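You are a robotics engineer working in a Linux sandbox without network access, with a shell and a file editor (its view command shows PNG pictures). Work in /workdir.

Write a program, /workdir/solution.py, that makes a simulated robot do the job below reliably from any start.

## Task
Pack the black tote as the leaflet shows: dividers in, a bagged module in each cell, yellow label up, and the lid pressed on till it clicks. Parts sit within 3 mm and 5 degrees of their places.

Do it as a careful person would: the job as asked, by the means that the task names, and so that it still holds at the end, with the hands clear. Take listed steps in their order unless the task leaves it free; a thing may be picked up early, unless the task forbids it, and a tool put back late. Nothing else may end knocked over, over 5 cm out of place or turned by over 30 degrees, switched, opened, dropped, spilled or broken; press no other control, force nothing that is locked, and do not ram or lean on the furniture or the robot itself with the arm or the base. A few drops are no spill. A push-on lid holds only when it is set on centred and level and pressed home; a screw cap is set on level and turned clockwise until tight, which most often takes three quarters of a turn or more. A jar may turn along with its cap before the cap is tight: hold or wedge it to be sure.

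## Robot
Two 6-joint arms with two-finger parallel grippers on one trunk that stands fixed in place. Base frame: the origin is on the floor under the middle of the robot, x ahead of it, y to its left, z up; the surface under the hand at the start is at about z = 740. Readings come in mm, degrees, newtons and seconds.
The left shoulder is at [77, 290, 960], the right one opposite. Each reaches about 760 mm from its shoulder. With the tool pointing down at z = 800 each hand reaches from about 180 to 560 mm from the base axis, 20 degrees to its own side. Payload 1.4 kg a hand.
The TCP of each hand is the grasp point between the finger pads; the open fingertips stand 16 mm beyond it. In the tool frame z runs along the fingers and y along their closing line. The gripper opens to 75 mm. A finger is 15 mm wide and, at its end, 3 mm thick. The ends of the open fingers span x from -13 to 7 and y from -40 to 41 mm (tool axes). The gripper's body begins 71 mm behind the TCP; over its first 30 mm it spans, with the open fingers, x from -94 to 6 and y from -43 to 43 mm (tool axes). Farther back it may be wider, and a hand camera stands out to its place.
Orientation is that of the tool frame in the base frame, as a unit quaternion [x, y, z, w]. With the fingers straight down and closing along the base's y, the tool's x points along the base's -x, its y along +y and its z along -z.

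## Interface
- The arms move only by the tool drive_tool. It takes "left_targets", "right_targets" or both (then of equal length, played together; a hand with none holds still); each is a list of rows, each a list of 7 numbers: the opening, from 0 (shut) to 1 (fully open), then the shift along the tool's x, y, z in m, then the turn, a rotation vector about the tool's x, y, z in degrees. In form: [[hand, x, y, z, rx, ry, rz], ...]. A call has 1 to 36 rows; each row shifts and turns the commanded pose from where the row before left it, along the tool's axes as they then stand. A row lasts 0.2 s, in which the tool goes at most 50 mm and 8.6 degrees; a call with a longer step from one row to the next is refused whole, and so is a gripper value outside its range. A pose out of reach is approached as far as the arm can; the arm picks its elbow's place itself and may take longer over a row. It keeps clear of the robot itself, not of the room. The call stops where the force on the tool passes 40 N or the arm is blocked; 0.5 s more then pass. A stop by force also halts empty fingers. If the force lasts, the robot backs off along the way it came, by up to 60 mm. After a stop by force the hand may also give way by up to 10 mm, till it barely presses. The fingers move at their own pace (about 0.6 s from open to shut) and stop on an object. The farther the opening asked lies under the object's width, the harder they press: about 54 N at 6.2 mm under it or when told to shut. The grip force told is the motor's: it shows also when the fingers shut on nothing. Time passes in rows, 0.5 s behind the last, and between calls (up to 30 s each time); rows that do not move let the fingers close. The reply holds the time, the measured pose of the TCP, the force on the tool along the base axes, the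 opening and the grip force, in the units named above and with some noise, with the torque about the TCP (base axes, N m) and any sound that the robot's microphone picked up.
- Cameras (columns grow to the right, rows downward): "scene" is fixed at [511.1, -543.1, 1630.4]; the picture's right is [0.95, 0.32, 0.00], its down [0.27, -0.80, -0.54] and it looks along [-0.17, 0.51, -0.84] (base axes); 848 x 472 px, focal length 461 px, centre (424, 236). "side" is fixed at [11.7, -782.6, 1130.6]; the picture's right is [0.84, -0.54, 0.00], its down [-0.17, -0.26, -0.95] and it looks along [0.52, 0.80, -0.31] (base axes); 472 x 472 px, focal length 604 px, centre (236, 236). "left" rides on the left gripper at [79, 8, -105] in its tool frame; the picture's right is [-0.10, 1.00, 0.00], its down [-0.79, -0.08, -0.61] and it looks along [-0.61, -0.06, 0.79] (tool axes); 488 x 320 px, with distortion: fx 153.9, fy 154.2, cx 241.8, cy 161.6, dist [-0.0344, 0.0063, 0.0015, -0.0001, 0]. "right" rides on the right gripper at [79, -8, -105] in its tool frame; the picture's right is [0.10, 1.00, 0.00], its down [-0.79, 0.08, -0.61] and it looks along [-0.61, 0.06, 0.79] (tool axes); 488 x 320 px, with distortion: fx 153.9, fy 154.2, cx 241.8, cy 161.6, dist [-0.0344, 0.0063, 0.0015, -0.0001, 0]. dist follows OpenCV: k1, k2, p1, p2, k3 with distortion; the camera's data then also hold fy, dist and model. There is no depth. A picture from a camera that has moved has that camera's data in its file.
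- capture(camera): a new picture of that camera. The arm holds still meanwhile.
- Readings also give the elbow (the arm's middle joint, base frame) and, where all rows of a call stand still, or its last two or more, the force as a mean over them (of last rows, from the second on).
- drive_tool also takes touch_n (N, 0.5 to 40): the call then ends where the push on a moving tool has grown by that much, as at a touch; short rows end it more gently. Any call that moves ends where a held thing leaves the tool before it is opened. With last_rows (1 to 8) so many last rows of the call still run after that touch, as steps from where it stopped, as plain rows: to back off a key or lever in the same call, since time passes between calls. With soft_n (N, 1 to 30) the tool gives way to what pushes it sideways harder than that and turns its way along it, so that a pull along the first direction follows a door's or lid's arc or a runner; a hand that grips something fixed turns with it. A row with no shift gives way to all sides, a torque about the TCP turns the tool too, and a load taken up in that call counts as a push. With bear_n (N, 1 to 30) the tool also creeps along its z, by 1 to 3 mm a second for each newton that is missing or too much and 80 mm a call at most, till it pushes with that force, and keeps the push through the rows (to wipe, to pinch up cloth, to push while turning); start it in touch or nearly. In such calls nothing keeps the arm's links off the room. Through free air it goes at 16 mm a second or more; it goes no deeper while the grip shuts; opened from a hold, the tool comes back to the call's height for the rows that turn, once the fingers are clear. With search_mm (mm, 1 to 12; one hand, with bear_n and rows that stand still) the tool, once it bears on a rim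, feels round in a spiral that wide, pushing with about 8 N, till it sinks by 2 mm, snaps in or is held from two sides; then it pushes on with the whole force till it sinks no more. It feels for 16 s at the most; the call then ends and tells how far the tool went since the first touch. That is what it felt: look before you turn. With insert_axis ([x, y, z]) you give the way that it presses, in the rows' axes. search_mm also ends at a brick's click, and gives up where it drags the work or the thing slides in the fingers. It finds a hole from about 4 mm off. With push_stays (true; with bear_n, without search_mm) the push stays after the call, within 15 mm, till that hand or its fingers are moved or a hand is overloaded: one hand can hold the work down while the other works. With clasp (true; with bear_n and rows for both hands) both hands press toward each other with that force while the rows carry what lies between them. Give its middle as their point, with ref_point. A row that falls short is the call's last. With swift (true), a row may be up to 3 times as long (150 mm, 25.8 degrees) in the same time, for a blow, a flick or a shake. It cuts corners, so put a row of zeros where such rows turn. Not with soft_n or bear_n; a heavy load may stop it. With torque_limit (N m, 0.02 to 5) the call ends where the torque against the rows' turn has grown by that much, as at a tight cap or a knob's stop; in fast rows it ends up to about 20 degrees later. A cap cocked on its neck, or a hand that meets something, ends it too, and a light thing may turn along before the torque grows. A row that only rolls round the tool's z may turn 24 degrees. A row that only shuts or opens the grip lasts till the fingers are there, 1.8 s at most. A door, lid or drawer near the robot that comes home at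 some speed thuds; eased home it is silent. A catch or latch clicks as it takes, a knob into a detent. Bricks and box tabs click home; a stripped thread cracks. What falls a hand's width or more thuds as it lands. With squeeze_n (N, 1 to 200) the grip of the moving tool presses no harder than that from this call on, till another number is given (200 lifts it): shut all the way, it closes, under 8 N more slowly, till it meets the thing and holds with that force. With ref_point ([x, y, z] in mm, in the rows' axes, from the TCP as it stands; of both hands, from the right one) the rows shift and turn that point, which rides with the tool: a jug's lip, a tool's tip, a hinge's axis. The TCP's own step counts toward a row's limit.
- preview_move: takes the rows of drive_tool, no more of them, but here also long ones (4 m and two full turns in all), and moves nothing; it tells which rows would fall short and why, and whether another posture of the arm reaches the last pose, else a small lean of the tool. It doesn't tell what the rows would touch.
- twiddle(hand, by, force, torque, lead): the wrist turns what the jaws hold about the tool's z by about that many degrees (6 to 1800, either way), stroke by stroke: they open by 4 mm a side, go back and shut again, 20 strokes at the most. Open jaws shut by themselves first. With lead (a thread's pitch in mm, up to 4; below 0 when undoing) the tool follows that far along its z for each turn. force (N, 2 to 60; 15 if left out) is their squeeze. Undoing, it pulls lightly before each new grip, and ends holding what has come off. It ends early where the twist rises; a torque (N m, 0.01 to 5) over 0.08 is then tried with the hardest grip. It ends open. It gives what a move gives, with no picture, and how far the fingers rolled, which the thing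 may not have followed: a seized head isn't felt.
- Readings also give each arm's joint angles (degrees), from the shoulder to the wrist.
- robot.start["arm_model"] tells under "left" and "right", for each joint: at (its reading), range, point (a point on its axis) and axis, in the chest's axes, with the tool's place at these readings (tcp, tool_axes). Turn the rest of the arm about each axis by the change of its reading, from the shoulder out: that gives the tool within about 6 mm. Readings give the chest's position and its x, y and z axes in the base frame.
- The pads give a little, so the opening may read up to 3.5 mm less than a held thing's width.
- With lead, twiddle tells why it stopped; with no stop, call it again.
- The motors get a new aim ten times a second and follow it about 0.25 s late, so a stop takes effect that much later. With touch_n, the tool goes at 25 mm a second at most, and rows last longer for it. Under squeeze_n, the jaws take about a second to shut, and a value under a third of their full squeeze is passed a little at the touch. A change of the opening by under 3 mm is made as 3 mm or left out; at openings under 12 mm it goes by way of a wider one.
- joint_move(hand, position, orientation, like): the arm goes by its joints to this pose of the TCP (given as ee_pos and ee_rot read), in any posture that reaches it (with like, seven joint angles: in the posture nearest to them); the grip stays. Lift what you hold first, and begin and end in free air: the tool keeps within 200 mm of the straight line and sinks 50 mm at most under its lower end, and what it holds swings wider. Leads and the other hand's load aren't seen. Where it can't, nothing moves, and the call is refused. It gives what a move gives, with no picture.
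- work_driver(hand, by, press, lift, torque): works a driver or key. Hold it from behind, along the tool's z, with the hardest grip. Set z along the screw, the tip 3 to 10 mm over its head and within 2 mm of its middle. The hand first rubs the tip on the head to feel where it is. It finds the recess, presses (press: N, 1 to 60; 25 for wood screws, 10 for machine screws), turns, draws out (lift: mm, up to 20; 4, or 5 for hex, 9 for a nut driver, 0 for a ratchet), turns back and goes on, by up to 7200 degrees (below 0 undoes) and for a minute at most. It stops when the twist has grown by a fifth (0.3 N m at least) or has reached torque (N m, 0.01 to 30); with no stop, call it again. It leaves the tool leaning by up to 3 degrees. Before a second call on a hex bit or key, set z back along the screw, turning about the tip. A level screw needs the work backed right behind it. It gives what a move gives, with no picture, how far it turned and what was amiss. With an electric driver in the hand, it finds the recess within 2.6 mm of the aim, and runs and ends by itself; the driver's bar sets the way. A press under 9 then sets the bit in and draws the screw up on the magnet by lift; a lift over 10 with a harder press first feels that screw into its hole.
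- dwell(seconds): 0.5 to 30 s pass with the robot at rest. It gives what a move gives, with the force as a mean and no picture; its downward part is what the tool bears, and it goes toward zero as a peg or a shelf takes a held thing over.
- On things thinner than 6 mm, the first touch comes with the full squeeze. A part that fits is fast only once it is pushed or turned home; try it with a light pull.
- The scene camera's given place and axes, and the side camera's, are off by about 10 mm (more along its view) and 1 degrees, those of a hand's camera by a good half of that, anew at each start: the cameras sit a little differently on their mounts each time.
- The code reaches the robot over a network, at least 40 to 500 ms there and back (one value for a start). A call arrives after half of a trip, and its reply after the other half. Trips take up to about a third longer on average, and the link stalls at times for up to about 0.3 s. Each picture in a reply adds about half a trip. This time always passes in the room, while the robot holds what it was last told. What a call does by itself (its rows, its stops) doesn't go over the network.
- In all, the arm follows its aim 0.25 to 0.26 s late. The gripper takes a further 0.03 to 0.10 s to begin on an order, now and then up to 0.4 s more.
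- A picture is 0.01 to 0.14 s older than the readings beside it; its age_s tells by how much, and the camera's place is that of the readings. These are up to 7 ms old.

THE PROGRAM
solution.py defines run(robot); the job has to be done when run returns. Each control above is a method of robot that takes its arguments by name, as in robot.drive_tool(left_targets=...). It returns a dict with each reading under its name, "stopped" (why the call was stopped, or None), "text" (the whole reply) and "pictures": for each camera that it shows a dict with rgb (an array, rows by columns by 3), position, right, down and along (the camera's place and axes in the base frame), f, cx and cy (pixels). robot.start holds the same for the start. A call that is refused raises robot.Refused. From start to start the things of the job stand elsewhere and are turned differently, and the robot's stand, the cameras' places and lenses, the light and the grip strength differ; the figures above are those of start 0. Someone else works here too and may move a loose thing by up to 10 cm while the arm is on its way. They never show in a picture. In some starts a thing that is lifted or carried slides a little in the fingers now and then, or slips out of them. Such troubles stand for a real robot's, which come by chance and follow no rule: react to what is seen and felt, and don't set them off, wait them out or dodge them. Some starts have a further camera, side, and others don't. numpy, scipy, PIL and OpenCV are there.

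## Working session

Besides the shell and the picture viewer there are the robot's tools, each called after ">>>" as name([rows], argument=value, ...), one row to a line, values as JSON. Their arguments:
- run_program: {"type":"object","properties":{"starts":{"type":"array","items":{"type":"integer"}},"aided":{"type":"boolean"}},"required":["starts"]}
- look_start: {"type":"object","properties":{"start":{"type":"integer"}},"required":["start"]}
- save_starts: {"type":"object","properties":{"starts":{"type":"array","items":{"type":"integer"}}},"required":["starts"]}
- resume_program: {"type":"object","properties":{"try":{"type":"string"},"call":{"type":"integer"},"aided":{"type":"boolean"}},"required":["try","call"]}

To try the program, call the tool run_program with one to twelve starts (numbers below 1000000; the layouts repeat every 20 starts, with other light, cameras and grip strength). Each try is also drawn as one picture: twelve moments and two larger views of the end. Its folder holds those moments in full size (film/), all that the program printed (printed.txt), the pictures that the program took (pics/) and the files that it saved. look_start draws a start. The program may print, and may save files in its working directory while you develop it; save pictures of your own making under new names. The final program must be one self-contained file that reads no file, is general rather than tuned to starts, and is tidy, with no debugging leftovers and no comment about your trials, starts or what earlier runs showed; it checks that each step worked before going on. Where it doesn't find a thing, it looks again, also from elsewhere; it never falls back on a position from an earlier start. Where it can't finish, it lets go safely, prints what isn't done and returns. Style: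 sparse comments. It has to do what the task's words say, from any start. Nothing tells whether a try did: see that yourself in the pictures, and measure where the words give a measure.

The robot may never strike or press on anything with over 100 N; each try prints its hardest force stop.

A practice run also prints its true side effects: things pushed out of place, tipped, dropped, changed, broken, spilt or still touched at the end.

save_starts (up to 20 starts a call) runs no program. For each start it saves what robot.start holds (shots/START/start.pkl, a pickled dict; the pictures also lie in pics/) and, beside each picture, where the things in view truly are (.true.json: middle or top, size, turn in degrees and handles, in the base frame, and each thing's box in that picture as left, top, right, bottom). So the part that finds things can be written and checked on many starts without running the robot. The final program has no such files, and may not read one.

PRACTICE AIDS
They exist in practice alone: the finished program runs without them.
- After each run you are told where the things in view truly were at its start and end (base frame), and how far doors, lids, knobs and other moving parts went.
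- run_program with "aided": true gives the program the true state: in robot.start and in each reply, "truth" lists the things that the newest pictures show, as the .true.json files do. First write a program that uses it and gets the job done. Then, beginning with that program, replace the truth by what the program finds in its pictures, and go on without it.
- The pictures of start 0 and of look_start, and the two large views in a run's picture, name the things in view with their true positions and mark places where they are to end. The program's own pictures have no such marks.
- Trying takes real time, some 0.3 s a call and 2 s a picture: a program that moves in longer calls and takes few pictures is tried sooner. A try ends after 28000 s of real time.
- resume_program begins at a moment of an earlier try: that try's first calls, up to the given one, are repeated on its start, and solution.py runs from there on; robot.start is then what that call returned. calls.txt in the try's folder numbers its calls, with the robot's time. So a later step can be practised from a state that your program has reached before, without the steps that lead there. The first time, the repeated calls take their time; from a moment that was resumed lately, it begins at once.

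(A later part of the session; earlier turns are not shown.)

```bash
cd /workdir && cat src/g_scene.py src/h_planning.py
```

```text
# ---------------------------------------------------------------- what is where

STANDING, LEANING, LOOSE = (1, 1, 0.2, 0.4, 0.1, 0.8), (1, 1, 0.2, 2.5, 0.1, 0.6), (1, 1, 1, 1, 1, 1)


class Part(Thing):
    """A thing to be packed: how deep, where along it and how hard it is gripped, how far it may drop into its seat, and its play there."""

    def __init__(self, name, solids, size, depth, offsets, squeeze, drop, play, **where):
        super().__init__(name, solids, **where)
        self.size, self.play = np.array(size, float), np.array(play, float)
        self.length, self.thickness, self.height = size
        self.depth, self.offsets, self.squeeze, self.drop = depth, offsets, squeeze, drop
        self.colour, self.middle = solids[0].colour, shift(z=self.height / 2)
        self.slots, self.last_seen = np.zeros((0, 3)), None

    @property
    def centre(self):
        return (self.T @ self.middle)[:3, 3]


class Scene:
    def __init__(self, robot):
        self.belief = Belief()
        self.arms = [Arm(robot, hand, self.belief) for hand in SIDE]
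        self.arms[0].other, self.arms[1].other = self.arms[::-1]
        self.nest = Thing('nest', NEST, leeway=np.zeros(6))
        self.tote = Thing('tote', TOTE, self.nest)
        self.lid = Part('lid', LID, (192, 12, 37), 20, (0,), 200, 0, (1, 1, 0.5, 0.5, 0.3, 1))
        self.card_holder, self.bag_holder = Thing('divider holder', CARD_HOLDER), Thing('bag holder', BAG_HOLDER)
        self.short, *self.longs = [
            Part(name, card(length), (length, 3, 52), 18, (0, -28, 28, -45, 45, -62, 62)[:count], 200, 2, (0.8, 0.4, 0.2, 0.5, 0.1, 0.25),
                 parent=self.card_holder, place=shift(0, y - 0.2, 6) @ turn(x=lean), leeway=LEANING)
            for name, length, count, y, lean in [('short divider', 119, 5, -54, 3.7)] + [('long divider', 177, 7, y, -3) for y in (-18, 18, 54)]]
        self.short.slots = corners((-31, 0, 31), (0,), (36, 44))
        for part in self.longs:
            part.slots = corners((0,), (0,), (6, 12, 18))
        self.modules = [Part('module', MODULE, (78, 21, 58), 12, (0, -13, 13, -25, 25), 40, 21, (1.5, 1.5, 0.2, 0.4, 0.2, 2),
                             parent=self.bag_holder, place=shift(x, y, 5), leeway=STANDING)
                        for x in (-52, 52) for y in (-81, -27, 27, 81)]
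        self.all = [self.nest, self.tote, self.lid, self.card_holder, self.short, *self.longs, self.bag_holder, *self.modules]
        self.colours = {self.lid: 'blue', self.nest: 'black', self.card_holder: 'card', self.bag_holder: 'bag'}

    @property
    def known(self):
        return [thing for thing in self.all if thing in self.belief.members]

    @property
    def top(self):
        """The height of the highest thing on the table."""
        standing = [thing for thing in self.known if not isinstance(thing.parent, Arm)]
        return max([RIM] + [apply(thing.T, solid.points)[:, 2].max() for thing in standing for solid in thing.solids[:2]])

    @property
    def surroundings(self):
        """The table, the leaflet behind the tote and the rack beside it."""
        return Thing(solids=SURROUNDINGS, place=shift(*self.nest.T[:3, 3]))

    def contents(self, base):
        inside = [thing for thing in self.all if thing.parent is base]
        return inside + [thing for holder in inside for thing in self.contents(holder)]

    def filled(self, part, place):
        """Whether a part like this one is known to be at a place."""
        return any(other.name == part.name and np.linalg.norm(other.centre - (place @ part.middle)[:3, 3]) < 10 for other in self.known)

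    def put(self, thing, parent, place, sigma):
        thing.parent, thing.place = parent, place
        self.belief.add(thing, sigma)

    def lodge(self, part, parent, place, leeway, doubt=1.0):
        if isinstance(part.parent, Arm):
            part.parent.held = None
        part.leeway, part.last_seen = np.array(leeway, float), None
        self.put(part, parent, place, doubt * part.leeway)

    def take(self, part, arm, grasp, width):
        """The fingers have shut on a part. It is free to slide along them; a thick one that was met askew may stay so."""
        x, _, z, roll, pitch, yaw = twist(inv(arm.T) @ part.T @ grasp)
        place, skew = pose((x, 0, z), (0, pitch, 0)) @ inv(grasp), 0.3 + np.hypot(roll, yaw) * min(width / 50, 0.5)
        self.lodge(part, arm, place, lever(shift(z=-10) @ place) * [2, 0.1, 2, skew, 2, skew])
        arm.held, arm.width = part, width

    def lose(self, part):
        self.lodge(part, None, part.T, LOOSE)
        part.last_seen = part.centre[:2]
        self.belief.drop(part)

    def forget(self, thing):
        for member in {thing, *self.contents(thing)} & set(self.belief.members):
            self.belief.drop(member)

    def fit(self, views, fitted, others=None):
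        fingers = [view.camera.parent.fingers for view in views]
        things = list(dict.fromkeys(fingers + fitted + (self.known if others is None else others)))
        return self.belief.fit([*zip(views, fingers), *itertools.product(views, fitted)], things)

    def correct(self, views):
        for view in views if self.known else ():
            self.belief.align(view, self.known)
        return self.belief.save(), self.fit(views, self.known)

    def read(self, views):
        """Corrects all known things by these pictures, except those that they do not bear out."""
        for thing in self.known:
            self.belief.fade(thing, 1.0, 0.15 * thing.leeway)
        start = self.belief.save()
        prior, found = self.correct(views)
        doubtful = [view for view in views if found[view][1] > 20 and share(found[view]) < 0.6]
        if doubtful:
            first = self.belief.save()
            self.belief.restore(start)
            for view in doubtful:
                self.belief.fade(view.camera.parent.sag, 1.0, 4 * Arm.SAG)
            wider, again = self.correct(views)
            log('doubt', *[(tuple(found[view]), tuple(again[view])) for view in doubtful])  # dev
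            if sum(share(again[view]) - share(found[view]) for view in doubtful) > 0.1:
                prior, found = wider, again
            else:
                self.belief.restore(first)
        for part in [arm.held for arm in self.arms if arm.held]:
            unmoved, slid = self.belief.save(), self.slid(views, part, 14 if share(found[part]) > 0.4 else 36)
            if np.abs(twist(inv(part.place) @ slid)).max() > 1.5:
                before = part.place  # dev
                self.belief.restore(prior)
                self.put(part, part.parent, slid, part.leeway)
                wider, again = self.belief.save(), self.fit(views, self.known)
                met, shown = again[part] - found[part]
                if min(met, 2 * met - shown) > 7 + 0.07 * found[part][1]:
                    log('slid', twist(inv(before) @ part.place), tuple(found[part]), tuple(again[part]))  # dev
                    prior, found = wider, again
                else:
                    self.belief.restore(unmoved)
        sound = [thing for thing in self.known if share(found[thing]) > 0.3]
        if any(found[thing][0] > 5 for thing in self.known if thing not in sound):
            self.belief.restore(prior)
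            found.update(self.fit(views, sound))
        return found

    def slid(self, views, part, span):
        """The place between the fingers that suits a held part best."""
        place, axes, guesses = part.place, part.parent.T[:3, :3], []
        steps, far = np.arange(-span, span + 0.1, 1 if span < 20 else 1.5), np.arange(span, 0.4 * part.length)
        shifts = np.vstack([corners(steps, (0,), steps) @ axes.T, np.outer(np.r_[far, -far], part.T[:3, 0])])
        for angle in (0, *[sign * size for size in (2, 4, 7, 10, 14, 18, 22, 27, 32, 38, 44, 50) if size < 2 * span for sign in (1, -1)]):
            part.place = turn(y=angle) @ place
            score, best = best_shift(views, part, self.known, shifts, 1.5)
            guesses.append((score - 0.001 * abs(angle), shift(*best @ axes) @ part.place))
        part.place = place
        return max(guesses, key=lambda guess: guess[0])[1]

    def landed(self, views, part):
        """Finds a part, which may have settled anywhere in its play, near its assumed place in the tote."""
        axes = part.T[:3, :3]
        if part in self.modules:
            shifts, doubt = corners((0,), np.arange(-4, 4.1, 0.5), (0,)), part.play
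        else:
            shifts, doubt = corners((0,), (0,), np.arange(-1, 9)), np.maximum(part.play, (0, 0, 1.5, 0, 0.7, 0))
        self.put(part, self.tote, part.place @ shift(*best_shift(views, part, self.known, shifts @ axes.T, 1.5)[1] @ axes), doubt)
        return self.fit(views, self.known)

    def retrieve(self, views, part, spot, span):
        """Looks for a part that may lie in any way, in kept views from several sides. Tells whether it was found."""
        others, outcomes = self.known, []
        for view in views:
            self.belief.add(view.camera, 1.5 * Arm.SAG)
        saved = self.belief.save()
        for place in stray_poses(views, part, [self.surroundings, *others], spot, span):
            for _ in range(2):
                self.put(part, None, place, 5 * part.leeway)
                (met, shown), place = self.belief.fit([(view, part) for view in views], [part, *others])[part], part.T
                self.belief.restore(saved)
            slots = sum(np.sum(1 - view.sample(view.maps['card'], view.project(apply(place, part.slots)), 1.0)) for view in views)
            log('lying', part.name, met, shown, slots, part.centre, part.T[2, :3])  # dev
            possible = part.centre[2] > TABLE - 4 and (part is not self.lid or place[2, 2] > 0) and not self.filled(part, place)
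            if possible and met > max(50, 0.5 * shown):
                outcomes.append((shown - 2 * met - 4 * slots, place))
        for view in views:
            self.belief.drop(view.camera)
        if outcomes:
            self.lay(part, min(outcomes, key=cheapest)[1])
        return bool(outcomes)

    def lay(self, part, place):
        """Enters a loose part. One that seems to lie nearly flat on a free patch of the table does so exactly."""
        flat, points = squared(place @ part.middle) @ inv(part.middle), skin(part.solids[0], 100)[0]
        drop, upright = apply(flat, points)[:, 2].min() - TABLE, np.abs(flat[2, :3]).round()
        if np.abs(place[2, :3]).max() > 0.99 and drop < 7 and clearance(apply(shift(z=1.5 - drop) @ flat, points), self.known) > -1:
            self.lodge(part, None, shift(z=-drop) @ flat, np.r_[1 - upright, upright], 2)
        else:
            self.lodge(part, None, place, LOOSE, 2)

    def grouped(self, base):
        """A thing and all that stands in it, as one."""
        return Thing('', base.solids + [solid for thing in self.contents(base) for solid in moved(thing.solids, inv(base.T) @ thing.T)], base)

    def displaced(self, view, base):
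        """Whether a thing suits a picture best farther from its assumed place than an arm's errors account for."""
        group, steps = self.grouped(base), np.arange(-105, 106, 3)
        others = [thing for thing in self.known if base not in (thing, thing.parent)]
        return np.linalg.norm(best_shift([view], group, [group, *others], corners(steps, steps, (0,)), 4.5)[1]) > 13

    def search(self, view, base, yaws=np.arange(0, 360, 7.5)):
        """Looks for a thing, with all that stands in it, anywhere in a picture. Gives its likeliest spot, if any."""
        group, inside, others, colour = self.grouped(base), self.contents(base), self.known, self.colours[base]
        points = np.vstack([solid.points for solid in group.solids if solid.colour == colour])
        middle, radius = points.mean(0), np.sqrt(points[:, :2].var(0).sum())
        spots = patches(view, colour, TABLE + middle[2], max(40, 0.75 * radius), others, 2)
        steps, saved, guesses, outcomes = np.arange(-55, 56, 5), self.belief.save(), [], []
        for spot in spots:
            for yaw in yaws:
                base.place = shift(*spot) @ turn(z=yaw) @ shift(*-middle)
                score, best = best_shift([view], group, [group, *others], corners(steps, steps, (0,)), 5)
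                guesses.append((score, shift(*best) @ base.place))
            if max(guess[0] for guess in guesses) > 0.5:
                break
        for _, place in sorted(guesses, key=lambda guess: -guess[0])[:4]:
            self.put(base, None, place, [20, 20, 0, 0, 0, 6])
            found = self.fit([view], [group], others)[group]
            filled = overlap(view, group, [group], colour)[0]
            framed = (np.abs(view.project(apply(base.T, points)) - view.size / 2) < view.size / 2).all(1).mean()
            outcomes.append((filled * found[0] / (found[1] + 15), framed, apply(base.T, middle), self.belief.save()))
            self.belief.restore(saved)
        if not outcomes:
            return None
        score, framed, spot, state = max(outcomes, key=lambda outcome: outcome[0])
        log('search', base.name, score, framed, spot)  # dev
        if score > 0.45 and framed > 0.95:
            self.belief.restore(state)
            if base is self.nest and base.T[1, 0] < 0:
                self.put(base, None, base.place @ turn(z=180), [10, 10, 0, 0, 0, 3])
            for thing in inside:
                self.belief.add(thing, 0.7 * thing.leeway)
        return spot if score > 0.2 else None


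# ---------------------------------------------------------------- grips and routes

LEANS = np.array(sorted(np.arange(-40, 40.1, 0.25), key=abs))
TILTS = np.array([turn(x=angle) for angle in LEANS])
FLIPS = (np.eye(4), turn(z=180))
PITCHES = (-40, -30, -20, -10, 0, 10, 20, 28, 35, 43, 50, 58, 66, 74)
RELAY = 16  # the cost of a hand-over; a degree of lean at the seat costs 4


class Grip:
    """The tool's pose in a part's frame, and the width between the fingers."""

    def __init__(self, pose, width, cost=0.0):
        self.pose, self.width, self.cost = pose, width, cost
        self.opening = min(width + 21, 75)


def grips(part):
    """Ways to hold a part: by its faces from any edge or, for when it lies flat, by its edges from a face."""
    length, thickness, height = part.size
    sides = [(np.eye(4), height, part.depth, thickness, part.offsets, PITCHES, 0)]
    if part.colour != 'blue':
        few, depths = (-20, 0, 20, 35, 50), {min(part.depth, thickness - 0.4), 8 if thickness < 8 else 12}
        sides += [(turn(y=180), height, part.depth, thickness, part.offsets, few, 1)]
        sides += [(turn(y=angle), length, part.depth, thickness, (0, -12, 12), few, 1) for angle in (90, -90)]
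        sides += [(turn(x=angle), thickness, depth, height, part.offsets, few, 4 - 0.2 * depth) for angle in (90, -90) for depth in depths]
    for side, extent, depth, width, offsets, pitches, cost in sides:
        for flip, offset, pitch in itertools.product(FLIPS, offsets, pitches):
            tool = turn(y=-pitch) @ DOWN
            tip = apply(tool, [(6.7, 0, 16), (-3.2, 0, 16)])[:, 2].min()
            T = part.middle @ side @ flip @ shift(offset, 0, extent / 2 - depth - tip) @ tool
            yield Grip(T, width, cost + 3 * abs(offset) / length + 0.0015 * (pitch - 10) ** 2)


def leaned(arm, place, grasp, pivot=0.0, margin=1.5):
    """The tool's pose for a part at this place, and the least lean about the part's length that brings it in reach."""
    tilts = TILTS.copy()
    tilts[:, :3, 3] = np.reshape(pivot, (-1, 1)) * ([0, 0, 1] - TILTS[:, :3, 2])
    for count in 1, None:
        poses = place @ tilts[:count] @ grasp
        room = np.minimum(arm.margin(poses), margin)
        if room.max() == margin:
            return poses[room.argmax()], abs(LEANS[room.argmax()])
    return poses[room.argmax()], np.inf


@functools.lru_cache(64)
def hand_solids(gap):
    """The hand as it has to be kept clear, with the hollow behind each finger filled."""
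    fingers = finger_pair(gap)
    backs = [np.vstack([solid.points[solid.points[:, 0] < 0] for solid in finger]) for finger in (fingers[:5], fingers[5:])]
    return fingers + [Solid(points, '') for points in backs] + CAMERA


@functools.lru_cache(64)
def hand_points(gap, spacing=3):
    solids = hand_solids(gap) + [box((-94, 6), 50, (-101, -68), '')]
    return np.vstack([np.linspace(a, b, int(np.linalg.norm(b - a) / spacing) + 2) for solid in solids for a, b in solid.ends])


CORE = np.vstack([np.linspace((-44, 0, -240), (-44, 0, -80), 9), np.linspace((-44, 0, -80), (0, 0, 0), 5), (79, 0, -105)])


def room(scene, T, gap, but=None):
    """How far a hand at this pose is from all that stands."""
    standing = [thing for thing in scene.known if thing is not but and not isinstance(thing.parent, Arm)]
    return clearance(apply(T, hand_points(gap)), [scene.surroundings, *standing])


def meeting(giver, given, taken):
    """A pose of a part in the air at which two hands can hold it with these grips, each from its own side."""
    for one, other in (given, taken), (taken, given):
        points = apply(other.pose, hand_points(other.opening, 8))
        if clearance(points, [Thing(solids=hand_solids(one.opening) + PALM, place=one.pose)]) < 8:
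            return None
    score = np.zeros(len(MEETINGS))
    for arm, grip in (giver, given), (giver.other, taken):
        poses = MEETINGS @ grip.pose
        outward = (poses @ [0, 0, -200, 1])[:, 1] * arm.side
        margin = np.minimum(arm.margin(poses), arm.margin(poses @ shift(z=-80)) + 5)
        score += np.minimum(margin - 20, 0) + 0.3 * np.minimum(outward - 120, 0) + 3 * np.minimum(-poses[:, 2, 2] - 0.5, 0)
    return MEETINGS[score.argmax()] if score.max() > -15 else None


MEETINGS = np.array([shift(x, 0, 930) @ pose(rot=rot) for x in (290, 360) for rot in Rotation.random(3000, random_state=0).as_matrix()])


class Planner:
    """Finds the hands and grips that take one of some like parts to a seat with the least lean.

    The first hand opens by so much more than the part's width, keeps so far from all else, and shuns poses that have failed.
    """

    def __init__(self, scene, parts, seat, watcher, failed, spare, least):
        self.scene, self.parts, self.watcher, self.goal = scene, parts, watcher, scene.tote.T @ seat
        self.failed, self.spare, self.least = failed, spare, least
        self.holder = next((arm for arm in scene.arms if arm.held), None)
        self.grips = list(grips(parts[0]))
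        self.pickable, self.placeable, self.meeting = map(functools.cache, (self.pickable, self.placeable, meeting))

    def starts(self):
        """Cost, hand and grip, and part, for all that are in reach."""
        if self.holder:
            yield 0, (self.holder, self.holder.grip_now), self.holder.held
            return
        for arm, grip, part in itertools.product(self.scene.arms, self.grips, self.parts):
            upward = (part.T @ grip.pose)[2]
            if upward[2] < -0.25 and abs(upward[1]) < 0.75:
                T, lean = leaned(arm, shift(z=10) @ part.T, grip.pose, part.height / 2, 3)
                cost = grip.cost + lean * (6 if part.thickness < 8 < 9 * part.T[2, 2] else 1) + 0.3 * (arm is self.watcher)
                cost += 0.5 * (T[1, 3] * arm.side < 0) + 0.2 * (T[1, 0] * arm.side < 0) + 0.001 * np.hypot(*(T - self.goal)[:2, 3])
                cost += sum(max(0, 4 - 0.05 * np.linalg.norm((T - U) * [60, 60, 60, 1])) for other, U in self.failed if other is arm)
                if cost < 60:
                    yield cost, (arm, grip), part

    def ends(self, holds):
        """Cost, hand and grip, and half turns of the part, for all that reach the seat."""
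        part, entry = self.parts[0], raised(self.goal, max(RIB_TOP, self.goal[2, 3]))
        for (arm, grip), k in itertools.product(holds, range(2)):
            if grip.pose[2, 3] > part.height - 22 and grip.width == part.thickness:
                T, lean = leaned(arm, entry @ FLIPS[k], grip.pose, 0, 1 if arm is self.holder else 3)
                if lean < 15:
                    yield 4 * lean + 0.15 * max(0, 45 - arm.joints_for(T)[2]), (arm, grip), k

    def pickable(self, hold, part):
        arm, grip = hold
        T, least = leaned(arm, part.T, grip.pose, part.height / 2)[0], self.least - 4 * (part.thickness < 8 < grip.width)
        return arm is self.holder or all(room(self.scene, T @ shift(z=-back), min(grip.width + self.spare, 75), part) > least for back in (0, 20))

    def placeable(self, hold, k):
        (arm, grip), part = hold, self.parts[0]
        T = leaned(arm, self.goal @ shift(z=part.drop) @ FLIPS[k], grip.pose, 20)[0]
        return room(self.scene, T, grip.width + 5, part) > (-4 if arm is self.holder else 1)

    def first_sound(self, routes):
        for route in sorted(routes, key=cheapest):
            _, part, holds, k = route
            if (self.pickable(holds[0], part) and self.placeable(holds[-1], k)
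                    and all(self.meeting(*given, taken[1]) is not None for given, taken in zip(holds, holds[1:]))):
                return route
        return None

    def route(self):
        """Cost, part, the hands and grips that it passes through, and its half turns at the seat; or None."""
        starts = list(self.starts())
        ends = list(self.ends([*itertools.product(self.scene.arms, self.grips)] + [start[1] for start in starts if self.holder]))
        direct = self.first_sound(
            (first + last + 0.03 * max(0, abs(twist(inv(part.T) @ self.goal @ FLIPS[k])[5]) - 100), part, [start], k)
            for first, start, part in starts for last, end, k in ends if start == end)
        if direct and direct[0] < RELAY or self.parts[0] is self.scene.lid:
            return direct
        starts, ends = self.shortlist(starts, self.pickable), self.shortlist([(c + hold[1].cost, hold, k) for c, hold, k in ends], self.placeable)
        between = [grip for grip in self.grips if grip.pose[2, 2] > -0.4 and grip.cost < 1.7]
        routes = [direct] if direct else []
        for arm in self.scene.arms:
            routes += [(first + last + RELAY, part, [start, end], k)
                       for first, start, part in starts[arm] for last, end, k in ends[arm.other]]
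            routes += [(first + last + 2 * RELAY + grip.cost, part, [start, (arm.other, grip), end], k)
                       for first, start, part in starts[arm][:25] for last, end, k in ends[arm][:25] for grip in between]
        return self.first_sound(routes)

    def shortlist(self, options, sound):
        """For each hand, the cheapest sound option with each grip."""
        kept = {}
        for option in sorted(options, key=cheapest):
            if option[1] not in kept and sound(*option[1:]):
                kept[option[1]] = option
        return {arm: [option for hold, option in kept.items() if hold[0] is arm] for arm in self.scene.arms}
```

```bash
cd /workdir && cat src/a_head.py src/c_things.py src/e_belief.py src/f_arm.py
```

```text
"""Packs the transit tote: short divider, three long dividers, eight bagged modules, lid."""
import collections
import contextlib
import functools
import itertools
import re

import cv2
import numpy as np
from scipy.spatial import ConvexHull
from scipy.spatial.transform import Rotation

TABLE = 740.0
SIDE = {'left': 1, 'right': -1}


# ---------------------------------------------------------------- poses (4 x 4, mm and degrees)

def pose(p=(0, 0, 0), rot=(0, 0, 0)):
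    T = np.eye(4)
    T[:3, :3] = rot if np.ndim(rot) == 2 else Rotation.from_rotvec(rot, degrees=True).as_matrix()
    T[:3, 3] = p
    return T


def shift(x=0.0, y=0.0, z=0.0):
    return pose((x, y, z))


def turn(x=0.0, y=0.0, z=0.0):
    return pose(rot=(x, y, z))


def inv(T):
    return pose(-T[:3, :3].T @ T[:3, 3], T[:3, :3].T)


def apply(T, points):
    return np.asarray(points, float) @ T[:3, :3].T + T[:3, 3]


def twist(T):
    """Shift and rotation vector of a pose, as six numbers."""
    return np.r_[T[:3, 3], Rotation.from_matrix(T[:3, :3]).as_rotvec(degrees=True)]


def lever(T):
    """Turns a small twist of a frame into that of one fixed at T in it."""
    back, arm = T[:3, :3].T, np.radians(np.cross(np.eye(3), T[:3, 3]).T)
    return np.block([[back, back @ arm], [0 * back, back]])


def unit(v):
    return v / np.maximum(np.linalg.norm(v, axis=-1, keepdims=True), 1e-9)


def raised(T, z):
    return shift(z=z - T[2, 3]) @ T


def squared(T):
    """The pose turned about its origin till its steepest axis is upright."""
    axis = np.abs(T[2, :3]).argmax()
    normal = T[:3, axis] * np.sign(T[2, axis])
    return pose(T[:3, 3], turn(*np.degrees(np.cross(normal, (0, 0, 1))))[:3, :3] @ T[:3, :3])


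def cheapest(option):
    return option[0]


DOWN = turn(y=180)



def camera_pose(picture):
    axes = np.array([picture['right'], picture['down'], picture['along']]).T
    return pose(picture['position'], Rotation.from_matrix(axes).as_matrix())


def clearance(points, things):
    gaps = [100]
    for thing in things:
        local = apply(inv(thing.T), points)
        gaps += [solid.distance(local).min() for solid in thing.solids if solid.opaque]
    return min(gaps)


def moved(solids, T):
    return [Solid(apply(T, s.points), s.colour, s.outline, s.opaque) for s in solids]


def card(length):
    points = np.vstack([corners(length / 2, 1.5, (22, 52)), corners(length / 2 - 3.5, 1.5, (0,))])
    return [Solid(points, 'card'), box(length / 2, 1.5, (51.99, 52.05), 'card top')]


def bagged_module(radius=4.3):
    cut = 0.29 * radius
    insets = [*itertools.permutations((0, radius, radius)), *itertools.permutations((cut, cut, radius))]
    points = np.vstack([corners(39 - a, 10.5 - b, (c, 58 - c)) for a, b, c in set(insets)])
    labels = [box(21.9, 5.35, (57.99, 58.05), 'label')] + [box(22, (10.49 * s, 10.55 * s), (38.8, 51.4), 'label') for s in (1, -1)]
    return [Solid(points, 'bag')] + labels


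@functools.lru_cache(64)
def finger_pair(gap):
    # z, thickness, back edge's x, inner face's y
    sections = [(16, 2.6, -3.2, 0), (4.6, 5.3, -13, -0.2), (-8.8, 7.4, -25.4, 0.5), (-42.8, 21.3, -57.5, 3), (-52, 24, -94, 3), (-68, 27, -94, 3)]
    solids = []
    for side in (1, -1):
        rings = [corners((back, 6.7), side * (gap / 2 + np.array([inner, thick])), (z,)) for z, thick, back, inner in sections]
        solids += [Solid(np.vstack(pair), 'finger', outline=k < 3) for k, pair in enumerate(zip(rings, rings[1:]))]
    return solids


# Origins lie in the middle of the underside, with x along the length.
FLOOR, CARD_TOP, RIB_TOP, RIM = TABLE + np.array([7, 59, 62, 71])
TOTE = ([rounded_box(92.3, 63.3, (18, 70.6), 3.8, 'black', opaque=False), box(42.4, (63.49, 63.55), (33, 49), 'label')]
        + [box((89.5 * s, 92.2 * s), 60.5, (3, 70.5), 'black', outline=False) for s in (1, -1)]
        + [box(89.5, (60.5 * s, 63.2 * s), (3, 70.5), 'black', outline=False) for s in (1, -1)]
        + [box(89.5, 60.5, (3, 6.5), 'black', outline=False)])
NEST = [box(108.2, 79, (0, 3), 'grey')]
LID = [box(96, 67, (0, 12), 'blue'), box(30, 6, (12, 37), 'blue', outline=False)]
CARD_HOLDER = [box(70, 74, (0, 6), 'grey')] + [box((36 * s, 50 * s), 62, (6, 22), 'grey', outline=False) for s in (1, -1)]
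BAG_HOLDER = [box(101, 101, (0, 5), 'black')] + [box(95, (y - 14, y + 14), (5, 15), 'black', outline=False) for y in (-81, -27, 27, 81)]
MODULE = bagged_module()
PALM = [box((-94, 9), 52, (-105, -62), 'finger'), box((-80, -8), 36, (-200, -100), 'finger')]
CAMERA = [box((62, 98), 26, (-125, -88), 'finger')]
SURROUNDINGS = [box(900, 900, (-100, 0), ''), box(500, (-700, -510), (0, 900), ''),
                Solid(np.vstack([corners((110, 400), 330, (0,)), corners((205, 400), 330, (265,))]), '')]


# ---------------------------------------------------------------- estimation

class Belief:
    """One covariance over all that is estimated: six numbers for each member, along its own axes."""

    def __init__(self):
        self.members, self.cov = [], np.zeros((0, 0))

    def columns(self, *members):
        return np.concatenate([6 * self.members.index(member) + np.arange(6) for member in members])

    def add(self, member, sigma):
        if member not in self.members:
            self.members.append(member)
            self.cov = np.pad(self.cov, (0, 6))
        self.fade(member, 0.0, sigma)

    def drop(self, member):
        own = self.columns(member)
        self.cov = np.delete(np.delete(self.cov, own, 0), own, 1)
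        self.members.remove(member)

    def fade(self, member, kept, sigma):
        """Keeps a share of what is known and adds doubt: six spreads, or a matrix with one twist in each column."""
        own, root = self.columns(member), np.diag(sigma) if np.ndim(sigma) == 1 else sigma
        self.cov[own] *= kept
        self.cov[:, own] *= kept
        self.cov[np.ix_(own, own)] += root @ root.T

    def save(self):
        return list(self.members), [member.place for member in self.members], self.cov.copy()

    def restore(self, saved):
        self.members, self.cov = list(saved[0]), saved[2].copy()
        for member, place in zip(*saved[:2]):
            member.place = place

    def spread(self, thing):
        """The thing's twist along its own axes for each estimated number."""
        rates = np.zeros((6, len(self.cov)))
        if isinstance(thing, Arm):
            from_shoulder = lever(inv(thing.shoulder.place) @ thing.T)
            rates[:, self.columns(thing.sag, thing.offsets, thing.shoulder)] = np.hstack([np.eye(6), thing.jacobian, from_shoulder])
        elif thing is not None:
            rates = lever(thing.place) @ self.spread(thing.parent)
            if thing in self.members:
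                rates[:, self.columns(thing)] = np.eye(6)
        return rates

    def motion(self, view, thing, points):
        """Where a thing's points lie before a camera, and how they move with each estimated number."""
        to_camera = inv(view.T) @ thing.T
        local = apply(to_camera, points)
        rates = lever(inv(to_camera)) @ self.spread(thing) - self.spread(view.camera)
        return local, rates[:3] + np.radians(np.cross(local[:, None], np.eye(3))) @ rates[3:]

    def misses(self, view, thing, points, normals, target):
        """Pixels from an outline to the edges, and their rates for each estimated number."""
        to_camera = inv(view.T) @ thing.T
        local = apply(to_camera, points)
        slope = (normals[:, None] @ view.slopes(local))[:, 0]
        rates = lever(inv(to_camera)) @ self.spread(thing) - self.spread(view.camera)
        return ((target - view.pixels(local)) * normals).sum(1), np.hstack([slope, np.radians(np.cross(local, slope))]) @ rates

    def align(self, view, things, step=3.5):
        """Where the picture is too unsure for the edge fit, tries out the three ways in which it is most so."""
        outlines = [outline(view, thing, things, 5.0) for thing in things]
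        moves = [self.motion(view, thing, marks[0]) for thing, marks in zip(things, outlines)]
        local, rates, _, normals, colours = map(np.concatenate, (*zip(*moves), *zip(*outlines)))
        if len(local) < 20:
            return
        values, vectors = np.linalg.eigh(self.cov)
        root = vectors * np.sqrt(np.maximum(values, 0))
        _, pixels, ways = np.linalg.svd((view.slopes(local) @ rates).reshape(-1, len(root)) @ root, full_matrices=False)
        pixels, ways = pixels[:3] / np.sqrt(len(local)), root @ ways[:3].T
        if pixels[0] < step:
            return
        counts = np.minimum(3.2 * pixels / step, [15, 10, 5]).astype(int)
        guesses = corners(*[np.arange(-n, n + 1) * max(step / size, 3.2 / (n + 1)) for n, size in zip(counts, pixels)])
        score = []
        for some in np.array_split(guesses, len(guesses) // 500 + 1):
            uv = view.pixels(local + np.moveaxis(rates @ ways @ some.T, 2, 0))
            score.extend((contrast(view, uv, 5 * normals, colours) * ~view.covered(uv)).mean(1) - 0.004 * (some ** 2).sum(1))
        trust = (counts > 0) / (1 + (0.7 * step / pixels) ** 2)
        log('align', pixels, guesses[np.argmax(score)], max(score), len(local))  # dev
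        self.nudge(ways @ (trust * guesses[np.argmax(score)]))
        self.cov = self.cov - ways * trust @ ways.T

    def nudge(self, step):
        for member, own in zip(self.members, step.reshape(-1, 6)):
            member.nudge(own)

    def fit(self, pairs, things):
        """Corrects all members till, for each pair of a view and a thing, the outline lies on the picture's edges.

        Gives for each thing, and for each view of the room, how many points of outline were met and how many are in view.
        """
        saved, one = self.save(), np.eye(len(self.cov))
        step, normal, reaches, tally = np.zeros(len(one)), 0 * one, {}, {}
        for _ in range(7):
            marks = {}
            for pair in pairs:
                view, thing = pair
                points, normals, colours = outline(view, thing, things)
                if len(points) < 4:
                    tally.pop(pair, None)
                    continue
                uv = view.project(apply(thing.T, points))
                if pair in reaches:
                    reaches[pair] = max(2, int(0.65 * reaches[pair]))
                else:
                    rates = self.misses(view, thing, points, normals, uv)[1]
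                    reaches[pair] = int(np.clip(3 + 2.5 * np.sqrt((rates @ self.cov * rates).sum(1).mean()), 3, 22))
                # the models are true to some tenths of a millimetre, which shows close to the camera
                blur = np.hypot(0.45, 0.25 * view.focal[0] / np.linalg.norm(apply(thing.T, points) - view.T[:3, 3], axis=1))
                offset, weight = find_edges(view, thing, uv, normals, colours, max(reaches[pair], int(3 * blur.mean())))
                marks[pair] = points, normals, uv + offset[:, None] * normals, weight, blur, (colours != 'card top') | (weight > 0.3)
            for tightness in (0.5, 0.25, 0.15):
                normal, pull = 0 * one, np.zeros(len(one))
                for pair, (points, normals, target, weight, blur, counted) in marks.items():
                    miss, rates = self.misses(*pair, points, normals, target)
                    scale = np.maximum(blur, tightness * reaches[pair])
                    trust = weight / (1 + (miss / scale) ** 2) ** 2 / (4 * scale * blur) / (1 + weight.sum() / 80)
                    normal += rates.T @ (rates * trust[:, None])
                    pull += rates.T @ (trust * miss)
                    tally[pair] = int(((weight > 0.3) & (np.abs(miss) < 2.4 * blur)).sum()), int(counted.sum())
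                step = self.cov @ np.linalg.solve(one + normal @ self.cov, pull + normal @ step)
                self.restore(saved)
                self.nudge(step)
            pairs = list(marks)
            if all(reaches[pair] == 2 for pair in pairs):
                break
        self.cov = np.linalg.solve(one + self.cov @ normal, self.cov)
        self.cov = (self.cov + self.cov.T) / 2
        found = collections.defaultdict(lambda: np.zeros(2, int))
        for (view, thing), counts in tally.items():
            found[thing] += counts
            if not isinstance(thing.parent, Arm):
                found[view] += counts
        return found


def share(found):
    return found[0] / max(found[1], 12)


# ---------------------------------------------------------------- arms

class Offsets:
    """What the joints truly have beyond their readings."""

    def __init__(self):
        self.place = np.zeros(6)

    def nudge(self, step):
        self.place = self.place + step


class Arm:
    """Moves a tool to true poses, by way of what has been learnt of its readings' errors."""

    SAG = np.array([1.6, 1.6, 1.6, 0.4, 0.4, 0.4])
    PLAY = np.array([0.4, 0.4, 0.3, 0.08, 0.08, 0.08])

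    def __init__(self, robot, hand, belief):
        self.robot, self.hand, self.side, self.belief = robot, hand, SIDE[hand], belief
        self.offsets, self.sag, self.camera = Offsets(), Thing(), Thing(parent=self)
        self.fingers = Thing('fingers', parent=self)
        self.nominal = shift(60, 300 * self.side, 960)
        self.shoulder, self.slack = Thing(place=self.nominal), np.zeros(6)
        self.opening, self.held, self.width, self.other, self.clicked = 1.0, None, 0, None, False
        belief.add(self.shoulder, [7, 5, 6, 0.5, 1.4, 0.5])
        belief.add(self.offsets, [1.0, 1.5, 1.0, 2.3, 1.6, 2.6])
        belief.add(self.sag, self.SAG)
        belief.add(self.camera, [4, 4, 6, 0.5, 0.5, 0.5])
        self.q = self.angles(robot.start)
        self.note(robot.start)
        self.aimed = self.read
        self.mount = self.camera.place = inv(self.read) @ camera_pose(robot.start['pictures'][hand])
        self.gains = white_balance(robot.start['pictures'][hand])

    def angles(self, reply):
        return np.delete(reply[self.hand + '_joint angles'], 2)

    def note(self, reply):
        self.reply = reply  # dev
        self.read = pose(reply[self.hand + '_ee_pos'], Rotation.from_quat(reply[self.hand + '_ee_rot']).as_matrix())
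        self.gap = reply[self.hand + '_finger_gap']
        self.force = np.array(reply[self.hand + '_force'])
        travel = np.linalg.norm(self.angles(reply) - self.q)
        self.slack[0] = np.clip(self.slack[0] - (self.angles(reply) - self.q)[0], -0.11, 0.11)
        self.q = self.angles(reply)
        if travel > 0.15:
            kept = np.exp(-travel / 120)
            self.sag.place = pose(*(kept * twist(self.sag.place)).reshape(2, 3))
            self.belief.fade(self.sag, kept, np.hypot(self.SAG * np.sqrt(1 - kept ** 2), self.PLAY))
        self.bare, self.solved = inv(forward(self.side, self.q)[0]), None
        self.fingers.solids = finger_pair(self.gap)

    @property
    def T(self):
        if self.solved is not self.offsets.place:
            self.solved = self.offsets.place
            self.chain, self.jacobian = forward(self.side, self.q + self.solved + self.slack)
        return self.shoulder.place @ inv(self.nominal) @ self.read @ self.bare @ self.chain @ self.sag.place

    def joints_for(self, T):
        T = self.nominal @ inv(self.shoulder.place) @ T @ inv(self.sag.place)
        return inverse(self.side, T) - self.offsets.place - self.slack

    def margin(self, T):
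        return leeway_of(self.joints_for(T))

    def lowest(self, T):
        """The height of the lowest corner of the hand and of what it holds."""
        points = [solid.points for solid in self.fingers.solids + CAMERA + PALM]
        if self.held:
            points.append(apply(self.held.place, self.held.solids[0].points))
        return apply(T, np.vstack(points))[:, 2].min()

    def reading_for(self, T):
        return self.read @ self.bare @ forward(self.side, self.joints_for(T))[0]

    def drive(self, poses, gain=(0.4, 0.4, 0.2), **options):
        """Plays these readings as rows. Tells why the arm stopped early, if it did.

        Friction leaves the arm a little off its aim; the gain is the share of that which the next move makes up for.
        """
        steps = [twist(inv(a) @ b) for a, b in zip([self.aimed, *poses], poses)]
        rows = [[float(v) for v in (self.opening, *step[:3] / 1000, *step[3:])] for step in steps]
        elbow = self.q[2]
        for first in range(0, len(rows), 36):
            reply = self.robot.drive_tool(**{self.hand + '_targets': rows[first:first + 36]}, **options)
            self.note(reply)
            self.clicked |= bool(re.search('heard:.*(snap|click)', reply['text']))
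            stop = reply['stopped'] or 'out of reach' in reply['text']
            if stop:
                break
        # to and from a stretched arm, the hand takes longer to get where it is read
        if min(elbow, self.q[2]) < 50 and abs(elbow - self.q[2]) > 5:
            self.rest(1)
        end = self.read if stop else poses[-1]
        self.aimed = shift(*gain * (self.read - end)[:3, 3]) @ end @ turn(*gain[0] * twist(inv(end) @ self.read)[3:])
        return stop

    @property
    def behind(self):
        """How far the hand is kept above its aim."""
        return self.read[2, 3] - self.aimed[2, 3]

    def drawn_in(self, reading, margin):
        """A reading, moved toward the shoulder to keep the joints from their limits; where that is no help, the wrist gives."""
        heading = np.radians(-self.side * inverse(self.side, reading)[0])
        options = np.repeat(reading[None], 200, 0)
        options[:, :2, 3] -= np.arange(200)[:, None] * [np.cos(heading), np.sin(heading)]
        q = inverse(self.side, options)
        best = q[np.argmax(np.minimum(leeway_of(q), margin) - 0.05 * np.arange(200))]
        return forward(self.side, np.clip(best, LOW + margin, HIGH - margin))[0]

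    def path(self, goals, step, least):
        """Straight lines for the grasp point, as far as the joints allow; nothing dips while the wrist turns."""
        poses = [self.aimed]
        for goal in goals:
            start, end = poses[-1], self.drawn_in(self.reading_for(goal), least)
            q0, q1 = inverse(self.side, start), inverse(self.side, end)
            a, b = forward(self.side, q0)[0], forward(self.side, q1)[0]
            floor, margin = min(self.lowest(start), self.lowest(end)), np.clip(min(leeway_of(q0), leeway_of(q1)) - 1, least, 9)
            count = 1
            for _ in range(12):
                line = []
                for s in np.arange(1, count + 1) / count:
                    slip = (1 - s) * twist(inv(a) @ start)[3:] + s * twist(inv(b) @ end)[3:]
                    T = forward(self.side, q0 + s * (q1 - q0))[0] @ turn(*slip)
                    T[:3, 3] = (1 - s) * start[:3, 3] + s * end[:3, 3]
                    line.append(self.drawn_in(shift(z=max(0, floor - self.lowest(T))) @ T, margin))
                moves = np.array([twist(inv(u) @ v) for u, v in zip([start, *line], line)])
                excess = (np.linalg.norm(moves.reshape(-1, 2, 3), axis=2) / [step, min(8, step / 3)]).max()
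                if excess <= 1:
                    break
                count = min(int(count * excess) + 1, 150)
            poses += line
        return poses[1:]

    def go(self, *goals, step=40, rest=0, margin=0.5, **options):
        poses = self.path(goals, step, margin)
        return self.drive(poses + poses[-1:] * max(rest, len(poses) > 4), **options)

    def settle(self, goal, within):
        """Takes out what friction has left of the way to a pose, without leaning on anything. Gives the distance left."""
        pushed = 0
        for _ in range(5):
            miss = twist(inv(self.T) @ goal)
            pushed += max(0, miss[2])
            if np.linalg.norm(miss * [1, 1, 0.6, 1.5, 1.5, 1.5]) < within or pushed > 25 or self.go(goal, step=20, gain=(0.6, 0.6, 0.6)):
                break
        return np.linalg.norm((self.T - goal)[:3, 3])

    def grip(self, gap, **options):
        self.opening = gap / 75
        self.drive([self.aimed] * 2, gain=(0, 0, 0), **options)

    @property
    def grip_now(self):
        return Grip(inv(self.held.place), self.width)

    def holds(self, width):
        return abs(self.gap - width + 0.8) < 1.7 + 0.03 * width

    def picture(self):
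        return self.masked(View(self.robot.capture(camera=self.hand)['pictures'][self.hand], self.camera))

    def rest(self, seconds=0.5):
        """Lets both arms come to rest, and takes their readings."""
        reply = self.robot.dwell(seconds=seconds)
        self.note(reply)
        self.other.note(reply)

    def masked(self, view):
        view.hidden = {key: np.zeros(view.rgb.shape[:2], np.float32) for key in (False, True)}
        view.hide(PALM, self.T, 3, in_hand=True)
        view.hide(self.fingers.solids, self.T, 2)
        view.hide(self.other.fingers.solids + PALM + CAMERA, self.other.T, 3, in_hand=True)
        if self.held:
            view.hide(self.held.solids, self.held.T, 4)
        return view

    def find_fingers(self, views):
        """Learns from the fingers' outline, before any backgrounds, how the camera sits on the hand."""
        self.camera.place = self.mount
        across, axes = np.arange(-12, 12.1, 2), self.camera.T[:3, :3]
        shifts = corners(across, across, np.arange(-27, 27.1, 3)) @ axes.T
        best = best_shift([self.masked(view) for view in views], self.fingers, [self.fingers], shifts, 1.5)[1]
        self.camera.place = self.mount @ shift(*-best @ axes)
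        self.belief.add(self.camera, [2, 2, 4, 0.5, 0.5, 0.5])
        found = self.belief.fit([(self.masked(view), self.fingers) for view in views], [self.fingers])
        log('fingers', tuple(found[self.fingers]), twist(inv(self.mount) @ self.camera.place))  # dev
        return share(found[self.fingers]) > 0.55
```

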